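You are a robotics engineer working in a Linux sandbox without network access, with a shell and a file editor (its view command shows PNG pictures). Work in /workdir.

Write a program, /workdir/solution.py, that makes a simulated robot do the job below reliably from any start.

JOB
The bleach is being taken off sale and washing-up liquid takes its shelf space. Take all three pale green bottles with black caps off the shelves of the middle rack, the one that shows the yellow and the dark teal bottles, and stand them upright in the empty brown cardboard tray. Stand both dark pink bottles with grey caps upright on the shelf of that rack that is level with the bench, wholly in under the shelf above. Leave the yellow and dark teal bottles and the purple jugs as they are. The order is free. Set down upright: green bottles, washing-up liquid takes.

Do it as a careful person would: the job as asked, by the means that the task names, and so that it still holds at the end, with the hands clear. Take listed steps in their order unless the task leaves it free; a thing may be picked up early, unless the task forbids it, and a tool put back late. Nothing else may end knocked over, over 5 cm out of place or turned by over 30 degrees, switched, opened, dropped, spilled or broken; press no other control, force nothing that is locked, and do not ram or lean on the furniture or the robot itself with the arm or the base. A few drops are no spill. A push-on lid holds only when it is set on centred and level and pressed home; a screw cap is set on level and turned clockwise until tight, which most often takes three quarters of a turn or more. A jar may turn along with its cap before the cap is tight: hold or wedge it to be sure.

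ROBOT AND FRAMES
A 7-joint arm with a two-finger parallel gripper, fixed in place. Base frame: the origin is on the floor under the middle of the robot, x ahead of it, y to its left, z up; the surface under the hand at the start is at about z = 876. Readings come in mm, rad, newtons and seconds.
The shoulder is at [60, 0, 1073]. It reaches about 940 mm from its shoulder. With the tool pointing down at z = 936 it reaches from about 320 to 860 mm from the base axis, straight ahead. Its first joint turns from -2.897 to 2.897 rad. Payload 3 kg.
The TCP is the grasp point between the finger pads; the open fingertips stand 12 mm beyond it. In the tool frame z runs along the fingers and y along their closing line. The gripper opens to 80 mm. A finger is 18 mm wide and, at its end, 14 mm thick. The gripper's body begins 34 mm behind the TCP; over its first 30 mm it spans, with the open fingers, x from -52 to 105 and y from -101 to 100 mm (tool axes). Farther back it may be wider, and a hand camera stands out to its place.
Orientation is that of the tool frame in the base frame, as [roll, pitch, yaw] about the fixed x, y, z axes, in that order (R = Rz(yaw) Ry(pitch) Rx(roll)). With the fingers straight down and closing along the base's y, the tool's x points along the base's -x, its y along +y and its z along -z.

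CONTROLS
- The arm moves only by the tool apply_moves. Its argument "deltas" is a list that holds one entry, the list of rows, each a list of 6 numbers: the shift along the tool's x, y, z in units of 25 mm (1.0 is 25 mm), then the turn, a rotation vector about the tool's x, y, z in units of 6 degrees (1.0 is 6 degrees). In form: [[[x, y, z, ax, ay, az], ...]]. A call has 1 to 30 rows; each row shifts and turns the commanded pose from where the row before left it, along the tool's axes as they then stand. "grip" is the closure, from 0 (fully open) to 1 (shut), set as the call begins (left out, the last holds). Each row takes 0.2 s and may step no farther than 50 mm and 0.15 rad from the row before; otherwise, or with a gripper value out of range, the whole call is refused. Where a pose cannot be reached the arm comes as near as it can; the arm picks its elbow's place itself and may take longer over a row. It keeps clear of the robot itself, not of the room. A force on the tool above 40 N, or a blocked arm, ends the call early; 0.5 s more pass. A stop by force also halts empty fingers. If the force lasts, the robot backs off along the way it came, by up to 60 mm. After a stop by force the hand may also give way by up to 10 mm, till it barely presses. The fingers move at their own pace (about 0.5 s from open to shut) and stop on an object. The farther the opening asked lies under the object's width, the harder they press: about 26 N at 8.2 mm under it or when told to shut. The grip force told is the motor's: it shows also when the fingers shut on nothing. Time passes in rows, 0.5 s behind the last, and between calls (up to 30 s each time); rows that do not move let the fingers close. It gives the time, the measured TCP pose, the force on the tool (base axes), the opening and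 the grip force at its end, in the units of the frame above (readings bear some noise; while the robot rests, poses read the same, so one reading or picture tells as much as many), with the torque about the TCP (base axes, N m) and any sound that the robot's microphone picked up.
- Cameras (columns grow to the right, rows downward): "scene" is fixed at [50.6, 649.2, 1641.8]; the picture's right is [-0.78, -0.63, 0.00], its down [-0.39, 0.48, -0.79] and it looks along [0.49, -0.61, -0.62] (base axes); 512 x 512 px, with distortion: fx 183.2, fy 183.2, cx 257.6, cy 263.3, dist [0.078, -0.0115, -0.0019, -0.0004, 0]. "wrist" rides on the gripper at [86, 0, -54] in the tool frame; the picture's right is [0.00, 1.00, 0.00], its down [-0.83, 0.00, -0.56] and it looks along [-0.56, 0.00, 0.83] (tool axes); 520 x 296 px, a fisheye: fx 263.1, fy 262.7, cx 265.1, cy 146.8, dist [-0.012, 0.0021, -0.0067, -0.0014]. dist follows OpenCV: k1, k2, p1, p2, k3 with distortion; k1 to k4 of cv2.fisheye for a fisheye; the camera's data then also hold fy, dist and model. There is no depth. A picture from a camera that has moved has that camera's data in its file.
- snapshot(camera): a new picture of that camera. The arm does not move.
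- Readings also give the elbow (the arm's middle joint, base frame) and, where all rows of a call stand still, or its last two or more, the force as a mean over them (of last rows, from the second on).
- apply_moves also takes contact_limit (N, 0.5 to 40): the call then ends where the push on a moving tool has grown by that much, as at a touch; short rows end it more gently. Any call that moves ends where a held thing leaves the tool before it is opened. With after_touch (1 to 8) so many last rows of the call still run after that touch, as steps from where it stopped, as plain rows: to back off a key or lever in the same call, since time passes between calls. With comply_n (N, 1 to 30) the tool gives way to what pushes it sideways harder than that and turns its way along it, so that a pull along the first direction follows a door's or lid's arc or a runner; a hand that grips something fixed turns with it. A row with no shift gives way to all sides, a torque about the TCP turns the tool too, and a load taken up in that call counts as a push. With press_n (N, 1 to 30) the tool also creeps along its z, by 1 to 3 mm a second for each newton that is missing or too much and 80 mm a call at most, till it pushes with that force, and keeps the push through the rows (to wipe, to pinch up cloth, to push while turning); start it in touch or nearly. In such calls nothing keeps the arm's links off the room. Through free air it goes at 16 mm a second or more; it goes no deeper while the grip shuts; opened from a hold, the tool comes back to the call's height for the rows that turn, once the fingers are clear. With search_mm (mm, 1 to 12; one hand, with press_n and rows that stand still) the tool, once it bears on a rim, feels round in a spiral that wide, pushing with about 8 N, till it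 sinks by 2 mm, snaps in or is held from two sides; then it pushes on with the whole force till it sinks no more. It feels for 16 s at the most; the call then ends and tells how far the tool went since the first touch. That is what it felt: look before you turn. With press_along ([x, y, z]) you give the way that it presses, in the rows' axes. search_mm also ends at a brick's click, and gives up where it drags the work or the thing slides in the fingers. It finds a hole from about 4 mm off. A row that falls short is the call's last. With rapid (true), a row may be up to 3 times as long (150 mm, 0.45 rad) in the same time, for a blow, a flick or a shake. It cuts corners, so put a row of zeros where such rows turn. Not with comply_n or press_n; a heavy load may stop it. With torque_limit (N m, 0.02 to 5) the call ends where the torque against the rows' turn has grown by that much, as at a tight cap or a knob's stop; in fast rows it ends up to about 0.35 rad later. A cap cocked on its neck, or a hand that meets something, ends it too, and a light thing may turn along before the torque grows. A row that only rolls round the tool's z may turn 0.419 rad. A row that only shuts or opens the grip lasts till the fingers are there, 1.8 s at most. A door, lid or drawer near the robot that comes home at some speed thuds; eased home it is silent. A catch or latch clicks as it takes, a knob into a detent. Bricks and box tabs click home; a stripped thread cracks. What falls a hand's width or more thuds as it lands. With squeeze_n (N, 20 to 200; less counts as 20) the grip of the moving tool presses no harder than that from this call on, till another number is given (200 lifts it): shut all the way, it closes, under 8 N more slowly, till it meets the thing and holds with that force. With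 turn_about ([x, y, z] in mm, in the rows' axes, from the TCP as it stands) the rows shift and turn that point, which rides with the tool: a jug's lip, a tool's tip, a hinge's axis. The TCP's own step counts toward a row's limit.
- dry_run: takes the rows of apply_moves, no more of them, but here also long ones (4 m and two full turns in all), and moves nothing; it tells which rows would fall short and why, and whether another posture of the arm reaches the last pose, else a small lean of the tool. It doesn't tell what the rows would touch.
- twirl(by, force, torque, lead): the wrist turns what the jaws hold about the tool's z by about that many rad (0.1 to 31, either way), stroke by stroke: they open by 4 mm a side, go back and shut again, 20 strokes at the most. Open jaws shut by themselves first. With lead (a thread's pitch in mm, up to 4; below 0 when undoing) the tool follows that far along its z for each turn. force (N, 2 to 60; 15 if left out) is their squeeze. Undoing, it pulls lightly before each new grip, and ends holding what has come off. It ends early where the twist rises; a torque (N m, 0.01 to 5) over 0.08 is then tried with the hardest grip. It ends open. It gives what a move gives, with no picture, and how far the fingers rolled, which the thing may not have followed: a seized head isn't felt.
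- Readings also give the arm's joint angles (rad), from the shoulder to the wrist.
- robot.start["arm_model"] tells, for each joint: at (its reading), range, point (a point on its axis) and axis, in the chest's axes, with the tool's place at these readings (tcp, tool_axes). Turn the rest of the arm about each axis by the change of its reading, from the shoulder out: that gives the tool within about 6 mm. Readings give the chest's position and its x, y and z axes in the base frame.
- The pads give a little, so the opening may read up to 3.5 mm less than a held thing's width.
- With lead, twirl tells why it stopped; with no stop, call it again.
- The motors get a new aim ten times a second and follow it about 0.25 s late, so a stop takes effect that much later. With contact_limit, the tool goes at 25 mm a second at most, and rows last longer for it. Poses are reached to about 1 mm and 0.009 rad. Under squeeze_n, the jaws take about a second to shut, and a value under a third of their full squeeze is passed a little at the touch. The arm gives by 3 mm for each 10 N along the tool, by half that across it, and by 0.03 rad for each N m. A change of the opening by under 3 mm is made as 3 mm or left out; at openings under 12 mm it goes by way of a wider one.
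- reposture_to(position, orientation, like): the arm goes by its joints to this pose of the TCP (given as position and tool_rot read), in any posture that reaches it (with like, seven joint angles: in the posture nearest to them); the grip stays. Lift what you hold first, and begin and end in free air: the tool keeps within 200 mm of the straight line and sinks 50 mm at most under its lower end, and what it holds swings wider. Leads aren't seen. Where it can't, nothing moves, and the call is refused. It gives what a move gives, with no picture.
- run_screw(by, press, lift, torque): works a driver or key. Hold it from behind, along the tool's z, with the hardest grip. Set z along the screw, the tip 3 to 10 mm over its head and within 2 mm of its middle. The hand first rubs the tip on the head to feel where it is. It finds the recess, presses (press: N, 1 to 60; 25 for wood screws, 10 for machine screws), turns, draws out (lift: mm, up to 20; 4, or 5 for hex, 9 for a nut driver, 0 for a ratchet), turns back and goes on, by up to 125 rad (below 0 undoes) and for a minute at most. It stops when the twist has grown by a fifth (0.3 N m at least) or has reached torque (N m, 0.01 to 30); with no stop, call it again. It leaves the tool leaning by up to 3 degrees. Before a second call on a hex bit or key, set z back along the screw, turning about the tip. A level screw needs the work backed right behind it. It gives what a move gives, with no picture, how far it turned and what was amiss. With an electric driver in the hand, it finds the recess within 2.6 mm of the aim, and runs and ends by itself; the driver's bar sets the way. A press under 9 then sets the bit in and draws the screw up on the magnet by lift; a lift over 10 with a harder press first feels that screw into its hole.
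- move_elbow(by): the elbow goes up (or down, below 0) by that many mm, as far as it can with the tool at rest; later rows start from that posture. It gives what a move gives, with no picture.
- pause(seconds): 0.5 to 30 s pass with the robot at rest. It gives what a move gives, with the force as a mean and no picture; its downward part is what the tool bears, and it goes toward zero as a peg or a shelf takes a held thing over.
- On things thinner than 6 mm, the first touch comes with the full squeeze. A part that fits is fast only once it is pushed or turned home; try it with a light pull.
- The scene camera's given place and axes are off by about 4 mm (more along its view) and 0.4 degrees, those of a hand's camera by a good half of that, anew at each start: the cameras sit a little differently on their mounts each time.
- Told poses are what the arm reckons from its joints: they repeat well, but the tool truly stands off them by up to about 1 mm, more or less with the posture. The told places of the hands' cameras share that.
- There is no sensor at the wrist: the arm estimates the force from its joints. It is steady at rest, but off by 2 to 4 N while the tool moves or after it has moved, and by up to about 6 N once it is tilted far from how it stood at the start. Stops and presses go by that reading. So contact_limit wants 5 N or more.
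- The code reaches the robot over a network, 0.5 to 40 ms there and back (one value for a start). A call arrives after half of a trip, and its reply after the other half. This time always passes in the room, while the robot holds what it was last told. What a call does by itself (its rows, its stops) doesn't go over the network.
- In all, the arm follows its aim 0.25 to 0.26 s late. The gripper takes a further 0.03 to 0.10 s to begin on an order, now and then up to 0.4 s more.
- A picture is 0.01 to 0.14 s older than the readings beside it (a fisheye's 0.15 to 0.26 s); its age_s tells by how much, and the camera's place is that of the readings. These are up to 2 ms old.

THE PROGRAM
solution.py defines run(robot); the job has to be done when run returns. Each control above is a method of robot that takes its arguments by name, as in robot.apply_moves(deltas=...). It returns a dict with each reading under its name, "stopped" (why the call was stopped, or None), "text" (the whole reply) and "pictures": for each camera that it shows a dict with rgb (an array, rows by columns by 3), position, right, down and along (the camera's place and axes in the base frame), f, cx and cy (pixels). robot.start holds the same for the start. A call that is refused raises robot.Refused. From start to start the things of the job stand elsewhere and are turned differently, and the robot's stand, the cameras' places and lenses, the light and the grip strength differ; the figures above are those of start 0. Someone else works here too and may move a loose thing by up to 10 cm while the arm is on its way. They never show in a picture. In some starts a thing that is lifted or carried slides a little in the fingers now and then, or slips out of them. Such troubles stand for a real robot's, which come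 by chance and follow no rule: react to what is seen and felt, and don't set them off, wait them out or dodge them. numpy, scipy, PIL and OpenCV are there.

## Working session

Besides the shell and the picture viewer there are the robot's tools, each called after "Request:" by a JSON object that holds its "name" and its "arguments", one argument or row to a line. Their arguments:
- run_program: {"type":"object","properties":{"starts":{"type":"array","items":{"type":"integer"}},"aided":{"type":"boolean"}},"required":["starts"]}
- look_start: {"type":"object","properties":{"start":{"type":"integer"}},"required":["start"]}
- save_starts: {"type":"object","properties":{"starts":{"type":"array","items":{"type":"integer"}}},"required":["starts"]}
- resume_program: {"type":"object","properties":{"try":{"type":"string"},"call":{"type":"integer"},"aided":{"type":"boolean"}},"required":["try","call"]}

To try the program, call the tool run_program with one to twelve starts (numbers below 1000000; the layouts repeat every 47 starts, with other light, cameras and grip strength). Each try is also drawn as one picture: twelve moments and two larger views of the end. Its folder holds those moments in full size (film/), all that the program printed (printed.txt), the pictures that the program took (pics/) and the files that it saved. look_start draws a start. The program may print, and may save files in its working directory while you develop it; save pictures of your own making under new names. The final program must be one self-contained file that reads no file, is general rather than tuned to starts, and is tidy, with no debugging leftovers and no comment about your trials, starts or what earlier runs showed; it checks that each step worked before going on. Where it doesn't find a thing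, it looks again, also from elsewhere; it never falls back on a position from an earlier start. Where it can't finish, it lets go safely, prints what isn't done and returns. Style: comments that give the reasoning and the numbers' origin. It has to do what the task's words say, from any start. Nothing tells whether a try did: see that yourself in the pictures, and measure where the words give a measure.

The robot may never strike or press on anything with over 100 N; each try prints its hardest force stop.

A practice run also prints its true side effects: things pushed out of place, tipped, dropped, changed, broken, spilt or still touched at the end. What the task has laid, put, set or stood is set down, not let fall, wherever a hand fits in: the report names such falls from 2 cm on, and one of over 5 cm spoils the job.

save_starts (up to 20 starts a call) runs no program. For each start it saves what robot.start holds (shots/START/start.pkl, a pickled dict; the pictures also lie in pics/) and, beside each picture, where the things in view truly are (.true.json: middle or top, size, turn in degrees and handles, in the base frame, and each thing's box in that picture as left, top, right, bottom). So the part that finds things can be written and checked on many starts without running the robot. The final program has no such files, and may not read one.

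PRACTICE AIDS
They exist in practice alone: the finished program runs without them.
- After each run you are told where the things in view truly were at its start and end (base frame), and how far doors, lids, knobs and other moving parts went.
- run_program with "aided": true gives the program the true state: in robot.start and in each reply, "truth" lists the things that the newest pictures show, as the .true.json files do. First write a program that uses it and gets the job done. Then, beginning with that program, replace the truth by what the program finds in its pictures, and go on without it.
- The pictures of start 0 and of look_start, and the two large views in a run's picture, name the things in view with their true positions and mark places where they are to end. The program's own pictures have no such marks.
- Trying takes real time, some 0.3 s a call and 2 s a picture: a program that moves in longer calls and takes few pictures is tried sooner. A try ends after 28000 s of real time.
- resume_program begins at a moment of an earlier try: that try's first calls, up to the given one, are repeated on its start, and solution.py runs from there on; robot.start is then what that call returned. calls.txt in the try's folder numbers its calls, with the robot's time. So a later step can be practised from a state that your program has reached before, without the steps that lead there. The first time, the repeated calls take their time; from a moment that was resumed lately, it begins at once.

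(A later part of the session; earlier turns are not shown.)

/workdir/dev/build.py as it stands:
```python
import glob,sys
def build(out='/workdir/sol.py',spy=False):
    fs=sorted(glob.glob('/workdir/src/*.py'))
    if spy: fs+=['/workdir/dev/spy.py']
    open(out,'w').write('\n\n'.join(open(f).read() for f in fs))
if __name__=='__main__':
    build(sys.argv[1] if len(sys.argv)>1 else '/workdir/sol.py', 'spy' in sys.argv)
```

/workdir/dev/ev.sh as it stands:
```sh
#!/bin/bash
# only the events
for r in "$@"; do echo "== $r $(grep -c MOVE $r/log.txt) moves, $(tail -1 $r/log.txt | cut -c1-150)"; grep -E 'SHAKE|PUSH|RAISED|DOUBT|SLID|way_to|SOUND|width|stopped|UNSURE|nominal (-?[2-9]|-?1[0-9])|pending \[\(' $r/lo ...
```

Request:
{"name": "run_program", "arguments": {
  "starts": [46,30,36,19,45,38,6,15],
  "aided": true
}}

```text
start 46: the program ran to its end; ended at 1256 s after 648 calls; force stops 0; side effects: none; picture: runs/036_start46/film.png
truly, at the start (base frame, mm): bleach bottle middle [764.0, 431.0, 976.0], turned -150.0 degrees; tray top [346.0, 338.0, 880.0], turned -2.0 degrees; bleach bottle middle [581.0, 608.0, 976.0], turned 177.0 degrees; bleach bottle middle [664.0, 327.0, 1350.0], turned -157.0 degrees; washing-up liquid bottle middle [672.0, -52.0, 982.0], turned -80.0 degrees; centre rack third shelf top [632.0, 582.0, 876.0], turned -45.0 degrees; washing-up liquid bottle middle [163.0, 609.0, 982.0], turned -123.0 degrees; bleach cap middle [664.0, 327.0, 1446.0], turned -157.0 degrees; price card middle [720.0, 222.0, 1583.0], turned -45.0 degrees
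truly, at the end (base frame, mm): bleach bottle middle [764.0, 431.0, 976.0], turned -150.0 degrees; tray top [346.0, 338.0, 880.0], turned -2.0 degrees; bleach bottle middle [581.0, 608.0, 976.0], turned 177.0 degrees; bleach bottle middle [664.0, 327.0, 1350.0], turned -157.0 degrees; washing-up liquid bottle middle [672.0, -52.0, 982.0], turned -80.0 degrees; centre rack third shelf top [632.0, 582.0, 876.0], turned -45.0 degrees; washing-up liquid bottle middle [163.0, 609.0, 982.0], turned -123.0 degrees; price card middle [720.0, 222.0, 1583.0], turned -45.0 degrees; floor cleaner cap middle [782.0, 247.0, 1489.0], turned -53.0 degrees; bleach cap middle [664.0, 327.0, 1446.0], turned -157.0 degrees; floor cleaner jug middle [785.0, 243.0, 1371.0], turned -53.0 degrees; lavender washing powder box middle [780.0, 214.0, 1713.0], turned -45.0 degrees; lemon washing powder box middle [665.0, 326.0, 1713.0], turned -44.0 degrees; price card middle [793.0, 150.0, 1215.0], turned -45.0 degrees; lemon washing powder box middle [558.0, 436.0, 1713.0], turned -45.0 degrees; floor cleaner cap middle [930.0, 392.0, 1489.0], turned -49.0 degrees
truly, parts that move: spray bottle trigger turns from 0 (shut) to 20 (open) degrees: -0 at the start, -0 to -0 on the way, -0 at the end
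Looking again: index 2 is out of bounds for axis 0 with size 1.
Looking again: index 2 is out of bounds for axis 0 with size 1.
Looking again: index 2 is out of bounds for axis 0 with size 1.
Looking again: index 2 is out of bounds for axis 0 with size 1.
Looking again: index 2 is out of bounds for axis 0 with size 1.
Looking again: index 2 is out of bounds for axis 0 with size 1.
Looking again: index 2 is out of bounds for axis 0 with size 1.
Looking again: index 2 is out of bounds for axis 0 with size 1.
Looking again: index 2 is out of bounds for axis 0 with size 1.
Looking again: index 2 is out of bounds for axis 0 with size 1.
Looking again: index 2 is out of bounds for axis 0 with size 1.
Looking again: index 2 is out of bounds for axis 0 with size 1.
Not done: a pink bottle is not in its place; a pink bottle is not in its place; a green bottle is not in its place; a green bottle is not in its place; a green bottle is not in its place.

start 30: the program ran to its end; ended at 1244 s after 606 calls; force stops 0; side effects: none; picture: runs/036_start30/film.png
truly, at the start (base frame, mm): bleach bottle middle [390.0, -750.0, 976.0], turned 127.0 degrees; tray top [358.0, -20.0, 880.0], turned 52.0 degrees; bleach bottle middle [536.0, -535.0, 976.0], turned 53.0 degrees; bleach bottle middle [579.0, -469.0, 1350.0], turned -137.0 degrees; washing-up liquid bottle middle [190.0, -554.0, 982.0], turned -152.0 degrees; centre rack third shelf top [688.0, -385.0, 876.0], turned -135.0 degrees; washing-up liquid bottle middle [610.0, 57.0, 982.0], turned 3.0 degrees; bathroom cleaner cap middle [670.0, -222.0, 1475.0], turned -133.0 degrees; bathroom cleaner bottle middle [670.0, -222.0, 1363.0], turned -133.0 degrees; price card middle [705.0, -96.0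, 1583.0], turned -135.0 degrees; lemon washing powder box middle [542.0, -310.0, 1713.0], turned -135.0 degrees; lemon washing powder box middle [650.0, -200.0, 1713.0], turned -135.0 degrees; price card middle [328.0, -473.0, 1583.0], turned -135.0 degrees; toilet cleaner cap middle [775.0, -104.0, 1444.0], turned -138.0 degrees
truly, at the end (base frame, mm): bleach bottle middle [390.0, -750.0, 976.0], turned 127.0 degrees; tray top [358.0, -20.0, 880.0], turned 52.0 degrees; bleach bottle middle [536.0, -535.0, 976.0], turned 53.0 degrees; bleach bottle middle [579.0, -469.0, 1350.0], turned -137.0 degrees; washing-up liquid bottle middle [190.0, -554.0, 982.0], turned -152.0 degrees; centre rack third shelf top [688.0, -385.0, 876.0], turned -135.0 degrees; washing-up liquid bottle middle [610.0, 57.0, 982.0], turned 3.0 degrees; price card middle [328.0, -473.0, 1583.0], turned -135.0 degrees; floor cleaner cap middle [354.0, -535.0, 1489.0], turned -143.0 degrees; floor cleaner jug middle [349.0, -538.0, 1371.0], turned -143.0 degrees; lavender washing powder box middle [320.0, -532.0, 1713.0], turned -135.0 degrees; lemon washing powder box middle [432.0, -418.0, 1713.0], turned -134.0 degrees; price card middle [256.0, -545.0, 1215.0], turned -135.0 degrees; bleach cap middle [579.0, -469.0, 1446.0], turned -137.0 degrees; lemon washing powder box middle [542.0, -310.0, 1713.0], turned -135.0 degrees; floor cleaner cap middle [499.0, -682.0, 1489.0], turned -139.0 degrees
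truly, parts that move: spray bottle trigger turns from 0 (shut) to 20 (open) degrees: -0 at the start, -0 to -0 on the way, -0 at the end
Looking again: index 2 is out of bounds for axis 0 with size 1.
Looking again: index 2 is out of bounds for axis 0 with size 1.
Looking again: index 2 is out of bounds for axis 0 with size 1.
Looking again: index 2 is out of bounds for axis 0 with size 1.
Looking again: index 2 is out of bounds for axis 0 with size 1.
Looking again: index 2 is out of bounds for axis 0 with size 1.
Looking again: index 2 is out of bounds for axis 0 with size 1.
Looking again: index 2 is out of bounds for axis 0 with size 1.
Looking again: index 2 is out of bounds for axis 0 with size 1.
Looking again: index 2 is out of bounds for axis 0 with size 1.
Looking again: index 2 is out of bounds for axis 0 with size 1.
Looking again: index 2 is out of bounds for axis 0 with size 1.
Not done: a pink bottle is not in its place; a pink bottle is not in its place; a green bottle is not in its place; a green bottle is not in its place; a green bottle is not in its place.

start 36: the program ran to its end; ended at 1223 s after 627 calls; force stops 0; side effects: none; picture: runs/036_start36/film.png
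truly, at the start (base frame, mm): bleach bottle middle [638.0, -658.0, 976.0], turned -40.0 degrees; tray top [463.0, -36.0, 880.0], turned 65.0 degrees; bleach bottle middle [653.0, -507.0, 976.0], turned 157.0 degrees; bleach bottle middle [747.0, -385.0, 1350.0], turned -86.0 degrees; washing-up liquid bottle middle [126.0, -455.0, 982.0], turned -94.0 degrees; centre rack third shelf top [759.0, -385.0, 876.0], turned -135.0 degrees; washing-up liquid bottle middle [812.0, 176.0, 982.0], turned -49.0 degrees; price card middle [399.0, -473.0, 1583.0], turned -135.0 degrees; floor cleaner cap middle [424.0, -535.0, 1489.0], turned -143.0 degrees; floor cleaner jug middle [420.0, -538.0, 1371.0], turned -143.0 degrees; price card middle [327.0, -545.0, 1215.0], turned -135.0 degrees; lavender washing powder box middle [391.0, -532.0, 1713.0], turned -135.0 degrees; lemon washing powder box middle [503.0, -418.0, 1713.0], turned -134.0 degrees; washing-up liquid cap middle [126.0, -455.0, 1084.0], turned -94.0 degrees
truly, at the end (base frame, mm): bleach bottle middle [638.0, -658.0, 976.0], turned -40.0 degrees; tray top [463.0, -36.0, 880.0], turned 65.0 degrees; bleach bottle middle [653.0, -507.0, 976.0], turned 157.0 degrees; bleach bottle middle [747.0, -385.0, 1350.0], turned -86.0 degrees; washing-up liquid bottle middle [126.0, -455.0, 982.0], turned -94.0 degrees; centre rack third shelf top [759.0, -385.0, 876.0], turned -135.0 degrees; washing-up liquid bottle middle [812.0, 176.0, 982.0], turned -49.0 degrees; price card middle [399.0, -473.0, 1583.0], turned -135.0 degrees; floor cleaner cap middle [424.0, -535.0, 1489.0], turned -143.0 degrees; floor cleaner jug middle [420.0, -538.0, 1371.0], turned -143.0 degrees; lavender washing powder box middle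 [391.0, -532.0, 1713.0], turned -135.0 degrees; lemon washing powder box middle [503.0, -418.0, 1713.0], turned -134.0 degrees; price card middle [327.0, -545.0, 1215.0], turned -135.0 degrees; lemon washing powder box middle [613.0, -310.0, 1713.0], turned -135.0 degrees; floor cleaner cap middle [569.0, -682.0, 1489.0], turned -139.0 degrees; floor cleaner jug middle [565.0, -686.0, 1371.0], turned -139.0 degrees
truly, parts that move: spray bottle trigger turns from 0 (shut) to 20 (open) degrees: -0 at the start, -0 to -0 on the way, -0 at the end
Looking again: index 2 is out of bounds for axis 0 with size 1.
Looking again: index 2 is out of bounds for axis 0 with size 1.
Looking again: index 2 is out of bounds for axis 0 with size 1.
Looking again: index 2 is out of bounds for axis 0 with size 1.
Looking again: index 2 is out of bounds for axis 0 with size 1.
Looking again: index 2 is out of bounds for axis 0 with size 1.
Looking again: index 2 is out of bounds for axis 0 with size 1.
Looking again: index 2 is out of bounds for axis 0 with size 1.
Looking again: index 2 is out of bounds for axis 0 with size 1.
Looking again: index 2 is out of bounds for axis 0 with size 1.
Looking again: index 2 is out of bounds for axis 0 with size 1.
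Looking again: index 2 is out of bounds for axis 0 with size 1.
Not done: a pink bottle is not in its place; a pink bottle is not in its place; a green bottle is not in its place; a green bottle is not in its place; a green bottle is not in its place.

start 19: the program ran to its end; ended at 1196 s after 589 calls; force stops 0; side effects: none; picture: runs/036_start19/film.png
truly, at the start (base frame, mm): bleach bottle middle [687.0, 524.0, 976.0], turned -169.0 degrees; tray top [214.0, 437.0, 880.0], turned 59.0 degrees; bleach bottle middle [566.0, 629.0, 976.0], turned -129.0 degrees; bleach bottle middle [667.0, 441.0, 1350.0], turned 114.0 degrees; washing-up liquid bottle middle [564.0, 136.0, 982.0], turned 115.0 degrees; centre rack third shelf top [561.0, 653.0, 876.0], turned -45.0 degrees; washing-up liquid bottle middle [122.0, 625.0, 982.0], turned -171.0 degrees; price card middle [273.0, 670.0, 1583.0], turned -45.0 degrees
truly, at the end (base frame, mm): bleach bottle middle [687.0, 524.0, 976.0], turned -169.0 degrees; tray top [214.0, 437.0, 880.0], turned 59.0 degrees; bleach bottle middle [566.0, 629.0, 976.0], turned -129.0 degrees; bleach bottle middle [667.0, 441.0, 1350.0], turned 114.0 degrees; washing-up liquid bottle middle [564.0, 136.0, 982.0], turned 115.0 degrees; washing-up liquid bottle middle [122.0, 625.0, 982.0], turned -171.0 degrees; price card middle [649.0, 293.0, 1583.0], turned -45.0 degrees; floor cleaner cap middle [711.0, 318.0, 1489.0], turned -53.0 degrees; floor cleaner jug middle [715.0, 314.0, 1371.0], turned -53.0 degrees; lavender washing powder box middle [709.0, 285.0, 1713.0], turned -45.0 degrees; bleach cap middle [667.0, 441.0, 1446.0], turned 114.0 degrees; lemon washing powder box middle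 [595.0, 397.0, 1713.0], turned -44.0 degrees; price card middle [722.0, 220.0, 1215.0], turned -45.0 degrees; lemon washing powder box middle [487.0, 507.0, 1713.0], turned -45.0 degrees; floor cleaner cap middle [859.0, 463.0, 1489.0], turned -49.0 degrees; washing-up liquid cap middle [564.0, 136.0, 1084.0], turned 115.0 degrees
truly, parts that move: spray bottle trigger turns from 0 (shut) to 20 (open) degrees: -0 at the start, -0 to -0 on the way, -0 at the end
Looking again: index 2 is out of bounds for axis 0 with size 1.
Looking again: index 2 is out of bounds for axis 0 with size 1.
Looking again: index 2 is out of bounds for axis 0 with size 1.
Looking again: index 2 is out of bounds for axis 0 with size 1.
Looking again: index 2 is out of bounds for axis 0 with size 1.
Looking again: index 2 is out of bounds for axis 0 with size 1.
Looking again: index 2 is out of bounds for axis 0 with size 1.
Looking again: index 2 is out of bounds for axis 0 with size 1.
Looking again: index 2 is out of bounds for axis 0 with size 1.
Looking again: index 2 is out of bounds for axis 0 with size 1.
Looking again: index 2 is out of bounds for axis 0 with size 1.
Looking again: index 2 is out of bounds for axis 0 with size 1.
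Not done: a pink bottle is not in its place; a pink bottle is not in its place; a green bottle is not in its place; a green bottle is not in its place; a green bottle is not in its place.

start 45: the program ran to its end; ended at 1230 s after 619 calls; force stops 0; side effects: none; picture: runs/036_start45/film.png
truly, at the start (base frame, mm): bleach bottle middle [751.0, 512.0, 976.0], turned 105.0 degrees; tray top [340.0, 350.0, 880.0], turned 55.0 degrees; bleach bottle middle [677.0, 593.0, 976.0], turned 100.0 degrees; bleach bottle middle [616.0, 529.0, 1350.0], turned 24.0 degrees; washing-up liquid bottle middle [443.0, 128.0, 982.0], turned 153.0 degrees; centre rack third shelf top [597.0, 618.0, 876.0], turned -45.0 degrees; washing-up liquid bottle middle [25.0, 433.0, 982.0], turned -108.0 degrees; washing-up liquid cap middle [25.0, 433.0, 1084.0], turned -108.0 degrees; price card middle [308.0, 635.0, 1583.0], turned -45.0 degrees
truly, at the end (base frame, mm): bleach bottle middle [751.0, 512.0, 976.0], turned 105.0 degrees; tray top [340.0, 350.0, 880.0], turned 55.0 degrees; bleach bottle middle [677.0, 593.0, 976.0], turned 100.0 degrees; bleach bottle middle [616.0, 529.0, 1350.0], turned 24.0 degrees; washing-up liquid bottle middle [443.0, 128.0, 982.0], turned 153.0 degrees; centre rack third shelf top [597.0, 618.0, 876.0], turned -45.0 degrees; washing-up liquid bottle middle [25.0, 433.0, 982.0], turned -108.0 degrees; price card middle [685.0, 258.0, 1583.0], turned -45.0 degrees; floor cleaner cap middle [747.0, 283.0, 1489.0], turned -53.0 degrees; floor cleaner jug middle [750.0, 279.0, 1371.0], turned -53.0 degrees; lavender washing powder box middle [744.0, 250.0, 1713.0], turned -45.0 degrees; lemon washing powder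 box middle [630.0, 362.0, 1713.0], turned -44.0 degrees; price card middle [757.0, 185.0, 1215.0], turned -45.0 degrees; bleach cap middle [616.0, 529.0, 1446.0], turned 24.0 degrees; lemon washing powder box middle [522.0, 472.0, 1713.0], turned -45.0 degrees; floor cleaner cap middle [894.0, 428.0, 1489.0], turned -49.0 degrees
truly, parts that move: spray bottle trigger turns from 0 (shut) to 20 (open) degrees: -0 at the start, -0 to -0 on the way, -0 at the end
Looking again: index 2 is out of bounds for axis 0 with size 1.
Looking again: index 2 is out of bounds for axis 0 with size 1.
Looking again: index 2 is out of bounds for axis 0 with size 1.
Looking again: index 2 is out of bounds for axis 0 with size 1.
Looking again: index 2 is out of bounds for axis 0 with size 1.
Looking again: index 2 is out of bounds for axis 0 with size 1.
Looking again: index 2 is out of bounds for axis 0 with size 1.
Looking again: index 2 is out of bounds for axis 0 with size 1.
Looking again: index 2 is out of bounds for axis 0 with size 1.
Looking again: index 2 is out of bounds for axis 0 with size 1.
Looking again: index 2 is out of bounds for axis 0 with size 1.
Looking again: index 2 is out of bounds for axis 0 with size 1.
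Not done: a pink bottle is not in its place; a pink bottle is not in its place; a green bottle is not in its place; a green bottle is not in its place; a green bottle is not in its place.

start 38: the program ran to its end; ended at 885 s after 503 calls; force stops 0; side effects: none; picture: runs/036_start38/film.png
truly, at the start (base frame, mm): bleach bottle middle [910.0, 5.0, 976.0], turned 127.0 degrees; tray top [396.0, 166.0, 880.0], turned -82.0 degrees; bleach bottle middle [895.0, 307.0, 976.0], turned -81.0 degrees; bleach bottle middle [801.0, 54.0, 1350.0], turned 161.0 degrees; washing-up liquid bottle middle [617.0, -267.0, 982.0], turned -91.0 degrees; centre rack third shelf top [859.0, 214.0, 876.0], turned -90.0 degrees; washing-up liquid bottle middle [486.0, 416.0, 982.0], turned 3.0 degrees; price card middle [666.0, -102.0, 1583.0], turned -90.0 degrees; floor cleaner cap middle [728.0, -128.0, 1489.0], turned -98.0 degrees; floor cleaner jug middle [727.0, -134.0, 1371.0], turned -98.0 degrees
truly, at the end (base frame, mm): bleach bottle middle [361.0, 54.0, 980.0], turned -67.0 degrees; tray top [396.0, 166.0, 880.0], turned -82.0 degrees; bleach bottle middle [427.0, 267.0, 980.0], turned 30.0 degrees; bleach bottle middle [445.0, 170.0, 980.0], turned -93.0 degrees; washing-up liquid bottle middle [747.0, -83.0, 983.0], turned -73.0 degrees; centre rack third shelf top [859.0, 214.0, 876.0], turned -90.0 degrees; washing-up liquid bottle middle [751.0, 269.0, 982.0], turned 50.0 degrees; price card middle [666.0, -102.0, 1583.0], turned -90.0 degrees; floor cleaner cap middle [728.0, -128.0, 1489.0], turned -98.0 degrees; floor cleaner jug middle [727.0, -134.0, 1371.0], turned -98.0 degrees; lavender washing powder box middle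 [703.0, -150.0, 1713.0], turned -91.0 degrees; lemon washing powder box middle [701.0, 10.0, 1713.0], turned -89.0 degrees; price card middle [666.0, -205.0, 1215.0], turned -90.0 degrees; lemon washing powder box middle [703.0, 164.0, 1713.0], turned -90.0 degrees; floor cleaner cap middle [935.0, -130.0, 1489.0], turned -94.0 degrees; floor cleaner jug middle [935.0, -136.0, 1371.0], turned -94.0 degrees
truly, parts that move: spray bottle trigger turns from 0 (shut) to 20 (open) degrees: -0 at the start, -0 to -0 on the way, -0 at the end
Looking again: no way was left for the bottle in the hand.
Done: all five bottles are seen in their places.

start 6: the program ran to its end; ended at 1281 s after 655 calls; force stops 0; side effects: none; picture: runs/036_start6/film.png
truly, at the start (base frame, mm): bleach bottle middle [868.0, -205.0, 976.0], turned -70.0 degrees; tray top [487.0, 55.0, 880.0], turned -68.0 degrees; bleach bottle middle [889.0, 3.0, 976.0], turned -65.0 degrees; bleach bottle middle [835.0, -188.0, 1350.0], turned -86.0 degrees; washing-up liquid bottle middle [350.0, -437.0, 982.0], turned -140.0 degrees; centre rack third shelf top [858.0, 15.0, 876.0], turned -90.0 degrees; washing-up liquid bottle middle [503.0, 427.0, 982.0], turned 83.0 degrees; price card middle [666.0, 231.0, 1583.0], turned -90.0 degrees; bathroom cleaner cap middle [731.0, 116.0, 1475.0], turned -88.0 degrees; toilet cleaner cap middle [722.0, 275.0, 1444.0], turned -93.0 degrees; bathroom cleaner bottle middle [731.0, 116.0, 1363.0], turned -88.0 degrees
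truly, at the end (base frame, mm): bleach bottle middle [868.0, -205.0, 976.0], turned -70.0 degrees; tray top [487.0, 55.0, 880.0], turned -68.0 degrees; bleach bottle middle [889.0, 3.0, 976.0], turned -65.0 degrees; bleach bottle middle [835.0, -188.0, 1350.0], turned -86.0 degrees; washing-up liquid bottle middle [350.0, -437.0, 982.0], turned -140.0 degrees; centre rack third shelf top [858.0, 15.0, 876.0], turned -90.0 degrees; washing-up liquid bottle middle [503.0, 427.0, 982.0], turned 83.0 degrees; price card middle [666.0, -302.0, 1583.0], turned -90.0 degrees; floor cleaner cap middle [728.0, -328.0, 1489.0], turned -98.0 degrees; floor cleaner jug middle [727.0, -333.0, 1371.0], turned -98.0 degrees; lavender washing powder box middle [703.0, -350.0, 1713.0], turned -90.0 degrees; lemon washing powder box middle [701.0, -190.0, 1713.0], turned -89.0 degrees; bleach cap middle [835.0, -188.0, 1446.0], turned -86.0 degrees; price card middle [666.0, -405.0, 1215.0], turned -90.0 degrees; lemon washing powder box middle [703.0, -36.0, 1713.0], turned -90.0 degrees; floor cleaner cap middle [935.0, -330.0, 1489.0], turned -94.0 degrees
truly, parts that move: spray bottle trigger turns from 0 (shut) to 20 (open) degrees: -0 at the start, -0 to -0 on the way, -0 at the end
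Looking again: index 2 is out of bounds for axis 0 with size 1.
Looking again: index 2 is out of bounds for axis 0 with size 1.
Looking again: index 2 is out of bounds for axis 0 with size 1.
Looking again: index 2 is out of bounds for axis 0 with size 1.
Looking again: index 2 is out of bounds for axis 0 with size 1.
Looking again: index 2 is out of bounds for axis 0 with size 1.
Looking again: index 2 is out of bounds for axis 0 with size 1.
Looking again: index 2 is out of bounds for axis 0 with size 1.
Looking again: index 2 is out of bounds for axis 0 with size 1.
Looking again: index 2 is out of bounds for axis 0 with size 1.
Looking again: index 2 is out of bounds for axis 0 with size 1.
Looking again: index 2 is out of bounds for axis 0 with size 1.
Not done: a pink bottle is not in its place; a pink bottle is not in its place; a green bottle is not in its place; a green bottle is not in its place; a green bottle is not in its place.

start 15: the program ran to its end; ended at 953 s after 491 calls; force stops 0; side effects: none; picture: runs/036_start15/film.png
truly, at the start (base frame, mm): bleach bottle middle [742.0, 531.0, 976.0], turned 161.0 degrees; tray top [432.0, 135.0, 880.0], turned 130.0 degrees; bleach bottle middle [600.0, 632.0, 976.0], turned 72.0 degrees; bleach bottle middle [621.0, 402.0, 1350.0], turned 54.0 degrees; washing-up liquid bottle middle [759.0, 50.0, 982.0], turned -33.0 degrees; centre rack third shelf top [597.0, 618.0, 876.0], turned -45.0 degrees; washing-up liquid bottle middle [47.0, 525.0, 982.0], turned 137.0 degrees; price card middle [308.0, 635.0, 1583.0], turned -45.0 degrees; washing-up liquid cap middle [47.0, 525.0, 1084.0], turned 137.0 degrees; toilet cleaner cap middle [316.0, 705.0, 1444.0], turned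 -48.0 degrees
truly, at the end (base frame, mm): bleach bottle middle [476.0, 151.0, 980.0], turned -25.0 degrees; bleach bottle middle [404.0, 238.0, 980.0], turned -55.0 degrees; bleach bottle middle [391.0, 105.0, 980.0], turned 135.0 degrees; washing-up liquid bottle middle [486.0, 581.0, 983.0], turned 22.0 degrees; centre rack third shelf top [597.0, 618.0, 876.0], turned -45.0 degrees; washing-up liquid bottle middle [734.0, 329.0, 982.0], turned 47.0 degrees; price card middle [685.0, 258.0, 1583.0], turned -45.0 degrees; floor cleaner cap middle [747.0, 283.0, 1489.0], turned -53.0 degrees; floor cleaner jug middle [750.0, 279.0, 1371.0], turned -53.0 degrees; lavender washing powder box middle [744.0, 250.0, 1713.0], turned -45.0 degrees; lemon washing powder box middle [630.0, 362.0, 1713.0], turned -44.0 degrees; price card middle [757.0, 185.0, 1215.0], turned -45.0 degrees; lemon washing powder box middle [522.0, 472.0, 1713.0], turned -45.0 degrees; floor cleaner cap middle [894.0, 428.0, 1489.0], turned -49.0 degrees; floor cleaner jug middle [898.0, 424.0, 1371.0], turned -49.0 degrees; bleach cap middle [476.0, 151.0, 1076.0], turned -25.0 degrees
truly, parts that move: spray bottle trigger turns from 0 (shut) to 20 (open) degrees: -0 at the start, -0 to -0 on the way, -0 at the end
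Looking again: something seems to have been moved.
Done: all five bottles are seen in their places.
```

```bash
cd /workdir && head -8 runs/036_start46/log.txt | cut -c1-250; grep -n "def g(\|setattr" dev/spy.py; dev/ev.sh runs/036_start38 runs/036_start15; grep -E 'MOVE|no move' runs/036_start38/log.txt runs/036_start15/log.txt | cut -c1-200
```

```text
  44.1 stock 8 pics up to 8 cpu 3.6 robot [-667.   36.] yaw 45.1 goods 0 cards [(-481, -363, 1250), (183, 261, 1250), (319, 429, 1250), (-409, -259, 1613), (-109, -35, 1613), (163, 433, 1613)] clutter [(-82.0, -225.0, 50)] MISSING ['green']
  92.8 stock 15 pics up to 15 cpu 13.9 robot [-667.   35.] yaw 45.0 goods 13 cards [(-481, -363, 1250), (199, 261, 1250), (319, 429, 1250), (-409, -259, 1613), (163, 277, 1613)] clutter [(-82.0, -225.0, 40)]  
  92.8      pink [-125.  351.] err 3.1; pink [-230. -477.] err 0.8; green [173.  54.] err 0.0; green [ 177. -200.] err 1.0; green [  33. -203.]U err 0.8; tray [-185.   29.] err 1.3;
 108.0 PRINT Looking again: index 2 is out of bounds for axis 0 with size 1.
 155.7 stock 4 pics up to 20 cpu 1.8 robot [-669.   37.] yaw 45.1 goods 0 cards [(-481, -363, 1250), (319, 429, 1250), (-409, -259, 1613), (163, 277, 1613)] clutter [(-82.0, -220.0, 50)] MISSING ['green', 'green', 'green']
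 200.8 stock 11 pics up to 27 cpu 10.2 robot [-668.   36.] yaw 45.0 goods 13 cards [(-481, -363, 1250), (319, 429, 1250), (-409, -259, 1613), (163, 277, 1613)] clutter [(-82.0, -220.0, 50)]  
 200.8      pink [-125.  352.] err 2.4; pink [-231. -476.] err 1.0; green [173.  55.] err 0.3; green [ 175. -198.] err 2.0; green [  32. -202.]U err 0.3; tray [-185.   31.] err 0.3;
 212.4 PRINT Looking again: index 2 is out of bounds for axis 0 with size 1.
15:    def g(*a,**k):
25:    setattr(cls,name,g)
== runs/036_start38 7 moves,  885.4 PRINT Done: all five bottles are seen in their places.
 249.4 RAISED follow Strayed the arm cannot keep to its path at [ 49. -78.] 1392.2 F [-2.3  0.5  1.3]
 365.5 way_to 1 None cpu 0.1
 365.5 way_to 1 None cpu 0.1
 365.5 way_to 4 None cpu 0.2
 365.5 way_to 8 None cpu 0.4
 365.5 way_to 1 None cpu 0.1
 365.5 RAISED carry Trouble no way was left for the bottle in the hand at [ 244. -212.] 1088.9 F [-2.6  3.5 -2.9]
 715.5 way_to 1 [  85. -300.] cpu 0.3
== runs/036_start15 7 moves,  953.1 PRINT Done: all five bottles are seen in their places.
 277.9    SLID [-2.  0. -6.] tilt 0 w 29.0 at [-163. -297.] 1332.9
 294.0    put green [-315. -220.] tcp above nominal 5.4 
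 365.8 RAISED follow Strayed the arm cannot keep to its path at [ 236. -147.] 1079.2 F [ 0.6 -0.6  2.6]
 431.5 DOUBT wrist 58  tcp [255. -69.] 946.4 about [ 233. -165.] now [('green', [236.0, -189.0], 'err 25.1')]
 465.0 RAISED reach Trouble something seems to have been moved at [ 236. -145.] 1080.7 F [ 0.9 -0.3  1.5]
 692.1 RAISED follow Strayed the arm cannot keep to its path at [-134. -311.] 1310.9 F [-1.5  1.  -6.3]
 692.1 way_to 1 [-223. -231.] cpu 0.5
 712.9    put green [-223. -231.] tcp above nominal 2.1 
 714.2    SLID [ 13. -11.  -3.] tilt 0 w 37.9 at [-223. -231.] 1080.1
runs/036_start38/log.txt: 122.5 MOVE green [229.  91.] 876.0 -> [-240.   51.] up [-1.0, -0.0, -0.07] len 139 119 cpu 8.5
runs/036_start38/log.txt: 210.9 MOVE green [ 134. -162.] 1250.0 -> [-332.   37.] up [-0.96, 0.0, -0.28] len 166 123 cpu 7.1
runs/036_start38/log.txt: 250.5 MOVE green [ 134. -162.] 1250.0 -> [-225.  -45.] up [-0.96, -0.0, -0.28] len 60 74 cpu 2.3
runs/036_start38/log.txt: 308.4 MOVE green [ 245. -212.] 876.0 -> [-210. -141.] up [-1.0, 0.0, -0.07] len 183 111 cpu 14.2
runs/036_start38/log.txt: 487.0 MOVE green [ 243. -213.] 876.0 -> [-303. -156.] up [-0.96, 0.0, -0.28] len 130 281 cpu 17.6
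runs/036_start38/log.txt: 661.7 MOVE pink [ -46. -486.] 876.0 -> [  85. -300.] up [-1.0, -0.0, -0.07] len 242 46 cpu 5.2
runs/036_start38/log.txt: 738.3 MOVE pink [-184.  198.] 876.0 -> [85. 50.] up [-0.93, 0.0, -0.37] len 156 48 cpu 3.4
runs/036_start38/log.txt: 799.0 no move; pending [] cpu 0.0
runs/036_start38/log.txt: 885.4 no move; pending [] cpu 0.0
runs/036_start15/log.txt: 138.8 MOVE green [202.   6.] 876.0 -> [-212. -133.] up [-1.0, 0.0, -0.07] len 126 86 cpu 9.5
runs/036_start15/log.txt: 226.9 MOVE green [  54. -170.] 1250.0 -> [-315. -220.] up [-0.87, 0.0, -0.48] len 129 66 cpu 2.9
runs/036_start15/log.txt: 298.3 MOVE green [ 233. -165.] 876.0 -> [-222. -230.] up [-0.98, -0.0, -0.17] len 194 225 cpu 29.3
runs/036_start15/log.txt: 367.0 MOVE green [ 233. -165.] 876.0 -> [-231. -326.] up [-0.98, 0.0, -0.17] len 147 137 cpu 29.4
runs/036_start15/log.txt: 556.9 MOVE green [ 234. -166.] 876.0 -> [-223. -231.] up [-0.98, 0.0, -0.17] len 129 266 cpu 17.5
runs/036_start15/log.txt: 717.5 MOVE pink [ -97. -516.] 876.0 -> [85. 50.] up [-0.98, 0.0, -0.17] len 131 63 cpu 5.9
runs/036_start15/log.txt: 790.6 MOVE pink [-266.  323.] 876.0 -> [  85. -300.] up [-1.0, 0.0, -0.07] len 150 68 cpu 4.2
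runs/036_start15/log.txt: 868.7 no move; pending [] cpu 0.0
runs/036_start15/log.txt: 953.1 no move; pending [] cpu 0.0
```

```bash
cd /workdir && sed -i 's/^    setattr(cls,name,g)/    setattr(cls,name,functools.wraps(f)(g))/' dev/spy.py && python3 dev/build.py solution.py spy && grep -n "functools.wraps" solution.py
```

```text
1775:    setattr(cls,name,functools.wraps(f)(g))
```

Request:
{"name": "run_program", "arguments": {
  "starts": [46,30,36,19,45,6],
  "aided": true
}}

```text
start 46: the program ran to its end; ended at 920 s after 526 calls; force stops 0; side effects: none; picture: runs/037_start46/film.png
truly, at the start (base frame, mm): bleach bottle middle [764.0, 431.0, 976.0], turned -150.0 degrees; tray top [346.0, 338.0, 880.0], turned -2.0 degrees; bleach bottle middle [581.0, 608.0, 976.0], turned 177.0 degrees; bleach bottle middle [664.0, 327.0, 1350.0], turned -157.0 degrees; washing-up liquid bottle middle [672.0, -52.0, 982.0], turned -80.0 degrees; centre rack third shelf top [632.0, 582.0, 876.0], turned -45.0 degrees; washing-up liquid bottle middle [163.0, 609.0, 982.0], turned -123.0 degrees; bleach cap middle [664.0, 327.0, 1446.0], turned -157.0 degrees; price card middle [720.0, 222.0, 1583.0], turned -45.0 degrees
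truly, at the end (base frame, mm): bleach bottle middle [342.0, 291.0, 980.0], turned -47.0 degrees; bleach bottle middle [254.0, 384.0, 980.0], turned -85.0 degrees; bleach bottle middle [439.0, 288.0, 980.0], turned 154.0 degrees; washing-up liquid bottle middle [772.0, 291.0, 983.0], turned -58.0 degrees; centre rack third shelf top [632.0, 582.0, 876.0], turned -45.0 degrees; washing-up liquid bottle middle [524.0, 542.0, 982.0], turned 147.0 degrees; price card middle [720.0, 222.0, 1583.0], turned -45.0 degrees; floor cleaner cap middle [782.0, 247.0, 1489.0], turned -53.0 degrees; floor cleaner jug middle [785.0, 243.0, 1371.0], turned -53.0 degrees; lavender washing powder box middle [780.0, 214.0, 1713.0], turned -45.0 degrees; lemon washing powder box middle [665.0, 326.0, 1713.0], turned -44.0 degrees; price card middle [793.0, 150.0, 1215.0], turned -45.0 degrees; lemon washing powder box middle [558.0, 436.0, 1713.0], turned -45.0 degrees; floor cleaner cap middle [930.0, 392.0, 1489.0], turned -49.0 degrees; floor cleaner jug middle [933.0, 388.0, 1371.0], turned -49.0 degrees; floor cleaner cap middle [792.0, 546.0, 1489.0], turned -49.0 degrees
truly, parts that move: spray bottle trigger turns from 0 (shut) to 20 (open) degrees: -0 at the start, -0 to -0 on the way, -0 at the end
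Looking again: something seems to have been moved.
Done: all five bottles are seen in their places.

start 30: the program ran to its end; ended at 1167 s after 645 calls; force stops 0; side effects: none; picture: runs/037_start30/film.png
truly, at the start (base frame, mm): bleach bottle middle [390.0, -750.0, 976.0], turned 127.0 degrees; tray top [358.0, -20.0, 880.0], turned 52.0 degrees; bleach bottle middle [536.0, -535.0, 976.0], turned 53.0 degrees; bleach bottle middle [579.0, -469.0, 1350.0], turned -137.0 degrees; washing-up liquid bottle middle [190.0, -554.0, 982.0], turned -152.0 degrees; centre rack third shelf top [688.0, -385.0, 876.0], turned -135.0 degrees; washing-up liquid bottle middle [610.0, 57.0, 982.0], turned 3.0 degrees; bathroom cleaner cap middle [670.0, -222.0, 1475.0], turned -133.0 degrees; bathroom cleaner bottle middle [670.0, -222.0, 1363.0], turned -133.0 degrees; price card middle [705.0, -96.0, 1583.0], turned -135.0 degrees; lemon washing powder box middle [542.0, -310.0, 1713.0], turned -135.0 degrees; lemon washing powder box middle [650.0, -200.0, 1713.0], turned -135.0 degrees; price card middle [328.0, -473.0, 1583.0], turned -135.0 degrees; toilet cleaner cap middle [775.0, -104.0, 1444.0], turned -138.0 degrees
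truly, at the end (base frame, mm): bleach bottle middle [451.0, 32.0, 980.0], turned -27.0 degrees; bleach bottle middle [381.0, 85.0, 980.0], turned 74.0 degrees; bleach bottle middle [323.0, 9.0, 980.0], turned -9.0 degrees; washing-up liquid bottle middle [612.0, -306.0, 983.0], turned -111.0 degrees; centre rack third shelf top [688.0, -385.0, 876.0], turned -135.0 degrees; washing-up liquid bottle middle [397.0, -523.0, 982.0], turned -101.0 degrees; price card middle [328.0, -473.0, 1583.0], turned -135.0 degrees; floor cleaner cap middle [354.0, -535.0, 1489.0], turned -143.0 degrees; floor cleaner jug middle [349.0, -538.0, 1371.0], turned -143.0 degrees; lavender washing powder box middle [320.0, -532.0, 1713.0], turned -135.0 degrees; lemon washing powder box middle [432.0, -418.0, 1713.0], turned -134.0 degrees; price card middle [256.0, -545.0, 1215.0], turned -135.0 degrees; lemon washing powder box middle [542.0, -310.0, 1713.0], turned -135.0 degrees; floor cleaner cap middle [499.0, -682.0, 1489.0], turned -139.0 degrees; floor cleaner jug middle [494.0, -686.0, 1371.0], turned -139.0 degrees; floor cleaner cap middle [652.0, -544.0, 1489.0], turned -139.0 degrees
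truly, parts that move: spray bottle trigger turns from 0 (shut) to 20 (open) degrees: -0 at the start, -0 to -0 on the way, -0 at the end
Looking again: something seems to have been moved.
Looking again: something seems to have been moved.
Done: all five bottles are seen in their places.

start 36: the program ran to its end; ended at 995 s after 556 calls; force stops 0; side effects: none; picture: runs/037_start36/film.png
truly, at the start (base frame, mm): bleach bottle middle [638.0, -658.0, 976.0], turned -40.0 degrees; tray top [463.0, -36.0, 880.0], turned 65.0 degrees; bleach bottle middle [653.0, -507.0, 976.0], turned 157.0 degrees; bleach bottle middle [747.0, -385.0, 1350.0], turned -86.0 degrees; washing-up liquid bottle middle [126.0, -455.0, 982.0], turned -94.0 degrees; centre rack third shelf top [759.0, -385.0, 876.0], turned -135.0 degrees; washing-up liquid bottle middle [812.0, 176.0, 982.0], turned -49.0 degrees; price card middle [399.0, -473.0, 1583.0], turned -135.0 degrees; floor cleaner cap middle [424.0, -535.0, 1489.0], turned -143.0 degrees; floor cleaner jug middle [420.0, -538.0, 1371.0], turned -143.0 degrees; price card middle [327.0, -545.0, 1215.0], turned -135.0 degrees; lavender washing powder box middle [391.0, -532.0, 1713.0], turned -135.0 degrees; lemon washing powder box middle [503.0, -418.0, 1713.0], turned -134.0 degrees; washing-up liquid cap middle [126.0, -455.0, 1084.0], turned -94.0 degrees
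truly, at the end (base frame, mm): bleach bottle middle [415.0, -19.0, 980.0], turned -175.0 degrees; tray top [463.0, -36.0, 880.0], turned 65.0 degrees; bleach bottle middle [543.0, 36.0, 980.0], turned 158.0 degrees; bleach bottle middle [379.0, -105.0, 980.0], turned -19.0 degrees; washing-up liquid bottle middle [685.0, -307.0, 983.0], turned -16.0 degrees; centre rack third shelf top [759.0, -385.0, 876.0], turned -135.0 degrees; washing-up liquid bottle middle [465.0, -521.0, 982.0], turned -150.0 degrees; price card middle [399.0, -473.0, 1583.0], turned -135.0 degrees; floor cleaner cap middle [424.0, -535.0, 1489.0], turned -143.0 degrees; floor cleaner jug middle [420.0, -538.0, 1371.0], turned -143.0 degrees; lavender washing powder box middle [391.0, -532.0, 1713.0], turned -135.0 degrees; lemon washing powder box middle [503.0, -418.0, 1713.0], turned -134.0 degrees; price card middle [327.0, -545.0, 1215.0], turned -135.0 degrees; lemon washing powder box middle [613.0, -310.0, 1713.0], turned -135.0 degrees; floor cleaner cap middle [569.0, -682.0, 1489.0], turned -139.0 degrees; floor cleaner jug middle [565.0, -686.0, 1371.0], turned -139.0 degrees
truly, parts that move: spray bottle trigger turns from 0 (shut) to 20 (open) degrees: -0 at the start, -0 to -0 on the way, -0 at the end
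Looking again: something seems to have been moved.
Done: all five bottles are seen in their places.

start 19: the program ran to its end; ended at 1030 s after 549 calls; force stops 0; side effects: none; picture: runs/037_start19/film.png
truly, at the start (base frame, mm): bleach bottle middle [687.0, 524.0, 976.0], turned -169.0 degrees; tray top [214.0, 437.0, 880.0], turned 59.0 degrees; bleach bottle middle [566.0, 629.0, 976.0], turned -129.0 degrees; bleach bottle middle [667.0, 441.0, 1350.0], turned 114.0 degrees; washing-up liquid bottle middle [564.0, 136.0, 982.0], turned 115.0 degrees; centre rack third shelf top [561.0, 653.0, 876.0], turned -45.0 degrees; washing-up liquid bottle middle [122.0, 625.0, 982.0], turned -171.0 degrees; price card middle [273.0, 670.0, 1583.0], turned -45.0 degrees
truly, at the end (base frame, mm): bleach bottle middle [126.0, 382.0, 980.0], turned 53.0 degrees; tray top [214.0, 437.0, 880.0], turned 59.0 degrees; bleach bottle middle [225.0, 544.0, 980.0], turned -19.0 degrees; bleach bottle middle [174.0, 460.0, 980.0], turned -112.0 degrees; washing-up liquid bottle middle [452.0, 612.0, 983.0], turned 86.0 degrees; centre rack third shelf top [561.0, 653.0, 876.0], turned -45.0 degrees; washing-up liquid bottle middle [768.0, 297.0, 982.0], turned -133.0 degrees; price card middle [649.0, 293.0, 1583.0], turned -45.0 degrees; floor cleaner cap middle [711.0, 318.0, 1489.0], turned -53.0 degrees; floor cleaner jug middle [715.0, 314.0, 1371.0], turned -53.0 degrees; lavender washing powder box middle [709.0, 285.0, 1713.0], turned -45.0 degrees; lemon washing powder box middle [595.0, 397.0, 1713.0], turned -44.0 degrees; price card middle [722.0, 220.0, 1215.0], turned -45.0 degrees; lemon washing powder box middle [487.0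, 507.0, 1713.0], turned -45.0 degrees; floor cleaner cap middle [859.0, 463.0, 1489.0], turned -49.0 degrees; floor cleaner jug middle [863.0, 459.0, 1371.0], turned -49.0 degrees
truly, parts that move: spray bottle trigger turns from 0 (shut) to 20 (open) degrees: -0 at the start, -0 to -0 on the way, -0 at the end
Looking again: a bottle slipped out of the fingers.
Done: all five bottles are seen in their places.

start 45: the program ran to its end; ended at 1119 s after 551 calls; force stops 0; side effects: none; picture: runs/037_start45/film.png
truly, at the start (base frame, mm): bleach bottle middle [751.0, 512.0, 976.0], turned 105.0 degrees; tray top [340.0, 350.0, 880.0], turned 55.0 degrees; bleach bottle middle [677.0, 593.0, 976.0], turned 100.0 degrees; bleach bottle middle [616.0, 529.0, 1350.0], turned 24.0 degrees; washing-up liquid bottle middle [443.0, 128.0, 982.0], turned 153.0 degrees; centre rack third shelf top [597.0, 618.0, 876.0], turned -45.0 degrees; washing-up liquid bottle middle [25.0, 433.0, 982.0], turned -108.0 degrees; washing-up liquid cap middle [25.0, 433.0, 1084.0], turned -108.0 degrees; price card middle [308.0, 635.0, 1583.0], turned -45.0 degrees
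truly, at the end (base frame, mm): bleach bottle middle [319.0, 238.0, 980.0], turned -155.0 degrees; bleach bottle middle [380.0, 316.0, 980.0], turned -122.0 degrees; bleach bottle middle [300.0, 375.0, 980.0], turned -138.0 degrees; washing-up liquid bottle middle [735.0, 330.0, 982.0], turned 92.0 degrees; centre rack third shelf top [597.0, 618.0, 876.0], turned -45.0 degrees; washing-up liquid bottle middle [482.0, 576.0, 982.0], turned 82.0 degrees; price card middle [685.0, 258.0, 1583.0], turned -45.0 degrees; floor cleaner cap middle [747.0, 283.0, 1489.0], turned -53.0 degrees; floor cleaner jug middle [750.0, 279.0, 1371.0], turned -53.0 degrees; lavender washing powder box middle [744.0, 250.0, 1713.0], turned -45.0 degrees; lemon washing powder box middle [630.0, 362.0, 1713.0], turned -44.0 degrees; price card middle [757.0, 185.0, 1215.0], turned -45.0 degrees; lemon washing powder box middle [522.0, 472.0, 1713.0], turned -45.0 degrees; floor cleaner cap middle [894.0, 428.0, 1489.0], turned -49.0 degrees; floor cleaner jug middle [898.0, 424.0, 1371.0], turned -49.0 degrees
truly, parts that move: spray bottle trigger turns from 0 (shut) to 20 (open) degrees: -0 at the start, -0 to -0 on the way, -0 at the end
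Looking again: the arm was stopped (stopped in row 4: the arm was blocked (arm near the robot's body); the commanded pose is now the measured one).
Done: all five bottles are seen in their places.

start 6: the program ran to its end; ended at 1166 s after 667 calls; force stops 0; side effects: none; picture: runs/037_start6/film.png
truly, at the start (base frame, mm): bleach bottle middle [868.0, -205.0, 976.0], turned -70.0 degrees; tray top [487.0, 55.0, 880.0], turned -68.0 degrees; bleach bottle middle [889.0, 3.0, 976.0], turned -65.0 degrees; bleach bottle middle [835.0, -188.0, 1350.0], turned -86.0 degrees; washing-up liquid bottle middle [350.0, -437.0, 982.0], turned -140.0 degrees; centre rack third shelf top [858.0, 15.0, 876.0], turned -90.0 degrees; washing-up liquid bottle middle [503.0, 427.0, 982.0], turned 83.0 degrees; price card middle [666.0, 231.0, 1583.0], turned -90.0 degrees; bathroom cleaner cap middle [731.0, 116.0, 1475.0], turned -88.0 degrees; toilet cleaner cap middle [722.0, 275.0, 1444.0], turned -93.0 degrees; bathroom cleaner bottle middle [731.0, 116.0, 1363.0], turned -88.0 degrees
truly, at the end (base frame, mm): bleach bottle middle [496.0, 164.0, 980.0], turned -37.0 degrees; tray top [487.0, 55.0, 880.0], turned -68.0 degrees; bleach bottle middle [529.0, 71.0, 980.0], turned -138.0 degrees; bleach bottle middle [406.0, 127.0, 980.0], turned 14.0 degrees; washing-up liquid bottle middle [754.0, -288.0, 982.0], turned -150.0 degrees; centre rack third shelf top [858.0, 15.0, 876.0], turned -90.0 degrees; washing-up liquid bottle middle [751.0, 84.0, 982.0], turned 4.0 degrees; price card middle [666.0, -302.0, 1583.0], turned -90.0 degrees; floor cleaner cap middle [728.0, -328.0, 1489.0], turned -98.0 degrees; floor cleaner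 jug middle [727.0, -333.0, 1371.0], turned -98.0 degrees; lavender washing powder box middle [703.0, -350.0, 1713.0], turned -90.0 degrees; lemon washing powder box middle [701.0, -190.0, 1713.0], turned -89.0 degrees; price card middle [666.0, -405.0, 1215.0], turned -90.0 degrees; lemon washing powder box middle [703.0, -36.0, 1713.0], turned -90.0 degrees; floor cleaner cap middle [935.0, -330.0, 1489.0], turned -94.0 degrees; floor cleaner jug middle [935.0, -335.0, 1371.0], turned -94.0 degrees
truly, parts that move: spray bottle trigger turns from 0 (shut) to 20 (open) degrees: -0 at the start, -0 to -0 on the way, -0 at the end
Looking again: something seems to have been moved.
Looking again: something seems to have been moved.
Done: all five bottles are seen in their places.
```

```bash
cd /workdir && dev/ev.sh runs/037_*
```

```text
== runs/037_start19 6 moves, 1030.0 PRINT Done: all five bottles are seen in their places.
 113.9 PUSH [ 190. -181.] to [ 190. -106.] gap 12.3 up [0.81, 0.52, -0.26] yaw 52.6 len 189 cpu 29.9
 528.4 RAISED follow Strayed the elbow could not be swung (it found no way there; nothing moved) at [-181.  -16.] 1771.8 F [-1.9 -2.4 -5.2]
 528.4 way_to 1 [-314.  116.] cpu 0.5
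 610.2 stopped stopped in row 23: the held thing left the tool; the commanded pose is now the measured one F [-1.3 -1.9 -0.4] z 1475.3
 610.2    width 0.0 F [-1.3 -1.9 -0.4] at [  97. -112.] 1475.3
 610.2    SLID [ 13.  -8. -27.] tilt 0 w 0.0 at [  97. -112.] 1475.3
 610.2 RAISED follow Slipped a bottle slipped out of the fingers at [  97. -112.] 1475.3 F [-1.3 -1.9 -0.4]
 612.5 DOUBT wrist 78  tcp [  97. -112.] 1475.4 about [  97. -112.] now [('green', [98.0, -126.0], 'err 1.7')]
== runs/037_start30 6 moves, 1166.7 PRINT Done: all five bottles are seen in their places.
 121.7 PUSH [ 190. -214.] to [ 229. -175.] gap 15.2 up [-0.67, -0.63, -0.4] yaw 62.4 len 204 cpu 31.7
 187.1 DOUBT wrist 24  tcp [ 175. -323.] 945.2 about [ 190. -214.] now []
 211.9 RAISED reach Trouble something seems to have been moved at [ -79. -275.] 1223.8 F [1.9 1.  1.3]
 291.2 PUSH [ 189. -215.] to [ 228. -176.] gap 15.2 up [-0.67, -0.63, -0.4] yaw 62.5 len 232 cpu 25.4
 535.3    width 27.4 F [ 1.9  0.9 -5.2] at [  85. -403.] 1101.4
 535.3    SLID [  0.  -7. -17.] tilt 2 w 27.4 at [  85. -403.] 1101.4
 535.3 RAISED follow Strayed a bottle slid in the fingers at [  85. -403.] 1101.4 F [ 1.9  0.9 -5.2]
 535.3 way_to 1 [-266.  126.] cpu 2.7
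 606.8    put green [-266.  126.] tcp above nominal 17.3 
 645.5 DOUBT wrist 77  tcp [149. -99.] 961.5 about [ 229. -179.] now [('green', [240.0, -188.0], 'err 12.6')]
 662.7 RAISED reach Trouble something seems to have been moved at [-266.  126.] 1095.6 F [ 1.3 -1.8  3.2]
== runs/037_start36 5 moves,  995.4 PRINT Done: all five bottles are seen in their places.
 129.2 PUSH [ 204. -161.] to [ 204. -106.] gap 11.7 up [-0.51, -0.24, -0.83] yaw 82.9 len 130 cpu 28.3
 179.5 DOUBT wrist 22  tcp [  32. -291.] 908.5 about [ 204. -161.] now []
 191.4 RAISED reach Trouble something seems to have been moved at [-135. -317.] 1507.0 F [ 1.1  0.2 -2.1]
 273.3 PUSH [ 204. -161.] to [ 204. -106.] gap 11.0 up [-0.51, -0.23, -0.83] yaw 82.9 len 141 cpu 22.8
== runs/037_start45 6 moves, 1119.0 PRINT Done: all five bottles are seen in their places.
 118.2 PUSH [ 228. -186.] to [ 246. -168.] gap 14.6 up [0.82, 0.52, -0.25] yaw 48.7 len 237 cpu 28.2
 230.9 stopped stopped in row 4: the arm was blocked (arm near the robot's body); the commanded pose is now the measured one F [-1.2  1.  -0.3] z 1359.2
 230.9 RAISED follow Stopped the arm was stopped (stopped in row 4: the arm was blocked (arm near the robot's body); the commanded pose is now the measured one) at [-367.   84.] 1359.2 F [-1.2  1.  -0
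 230.9 PRINT Looking again: the arm was stopped (stopped in row 4: the arm was blocked (arm near the robot's body); the commanded pose is now the measured one).
 386.1 way_to 1 None cpu 11.5
 386.1 way_to 1 None cpu 14.0
 386.1 way_to 6 None cpu 9.6
 386.1 way_to 8 None cpu 13.0
 386.1 way_to 1 [233. -76.] cpu 0.3
== runs/037_start46 5 moves,  920.1 PRINT Done: all five bottles are seen in their places.
 113.4 PUSH [ 178. -199.] to [ 231. -146.] gap 6.7 up [0.62, 0.63, -0.46] yaw 55.9 len 125 cpu 29.9
 164.5 DOUBT wrist 24  tcp [ 208. -332.] 942.7 about [ 178. -199.] now [('green', [158.0, -194.0], 'err 19.8')]
 174.6 RAISED reach Trouble something seems to have been moved at [ -88. -369.] 1341.2 F [-0.2 -1.5  2.5]
 257.1 PUSH [ 174. -200.] to [ 227. -147.] gap 7.6 up [-0.59, -0.7, -0.4] yaw 57.1 len 131 cpu 25.3
 530.0    SLID [-1. -1. -3.] tilt 1 w 29.6 at [ -80. -100.] 1318.6
 892.7 RAISED follow Strayed the arm cannot keep to its path at [-105.  362.] 1391.1 F [-1.7 -1.6  2.6]
== runs/037_start6 6 moves, 1166.2 PRINT Done: all five bottles are seen in their places.
 121.3 PUSH [ 197. -222.] to [ 262. -185.] gap 13.4 up [-0.7, -0.58, -0.41] yaw 57.8 len 126 cpu 26.8
 170.0 DOUBT wrist 24  tcp [ 230. -341.] 946.0 about [ 197. -222.] now [('green', [195.0, -180.0], 'err 41.2')]
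 180.0 RAISED reach Trouble something seems to have been moved at [ -71. -368.] 1309.9 F [-0.3 -1.4  0. ]
 269.9 PUSH [ 198. -222.] to [ 263. -184.] gap 14.6 up [0.76, 0.56, -0.33] yaw 58.7 len 171 cpu 21.9
 600.7 DOUBT wrist 83  tcp [ 263. -187.] 1073.6 about [ 263. -187.] now []
 610.4 RAISED reach Trouble something seems to have been moved at [ 219. -118.] 1110.4 F [ 0.1 -1.3  0.6]
```

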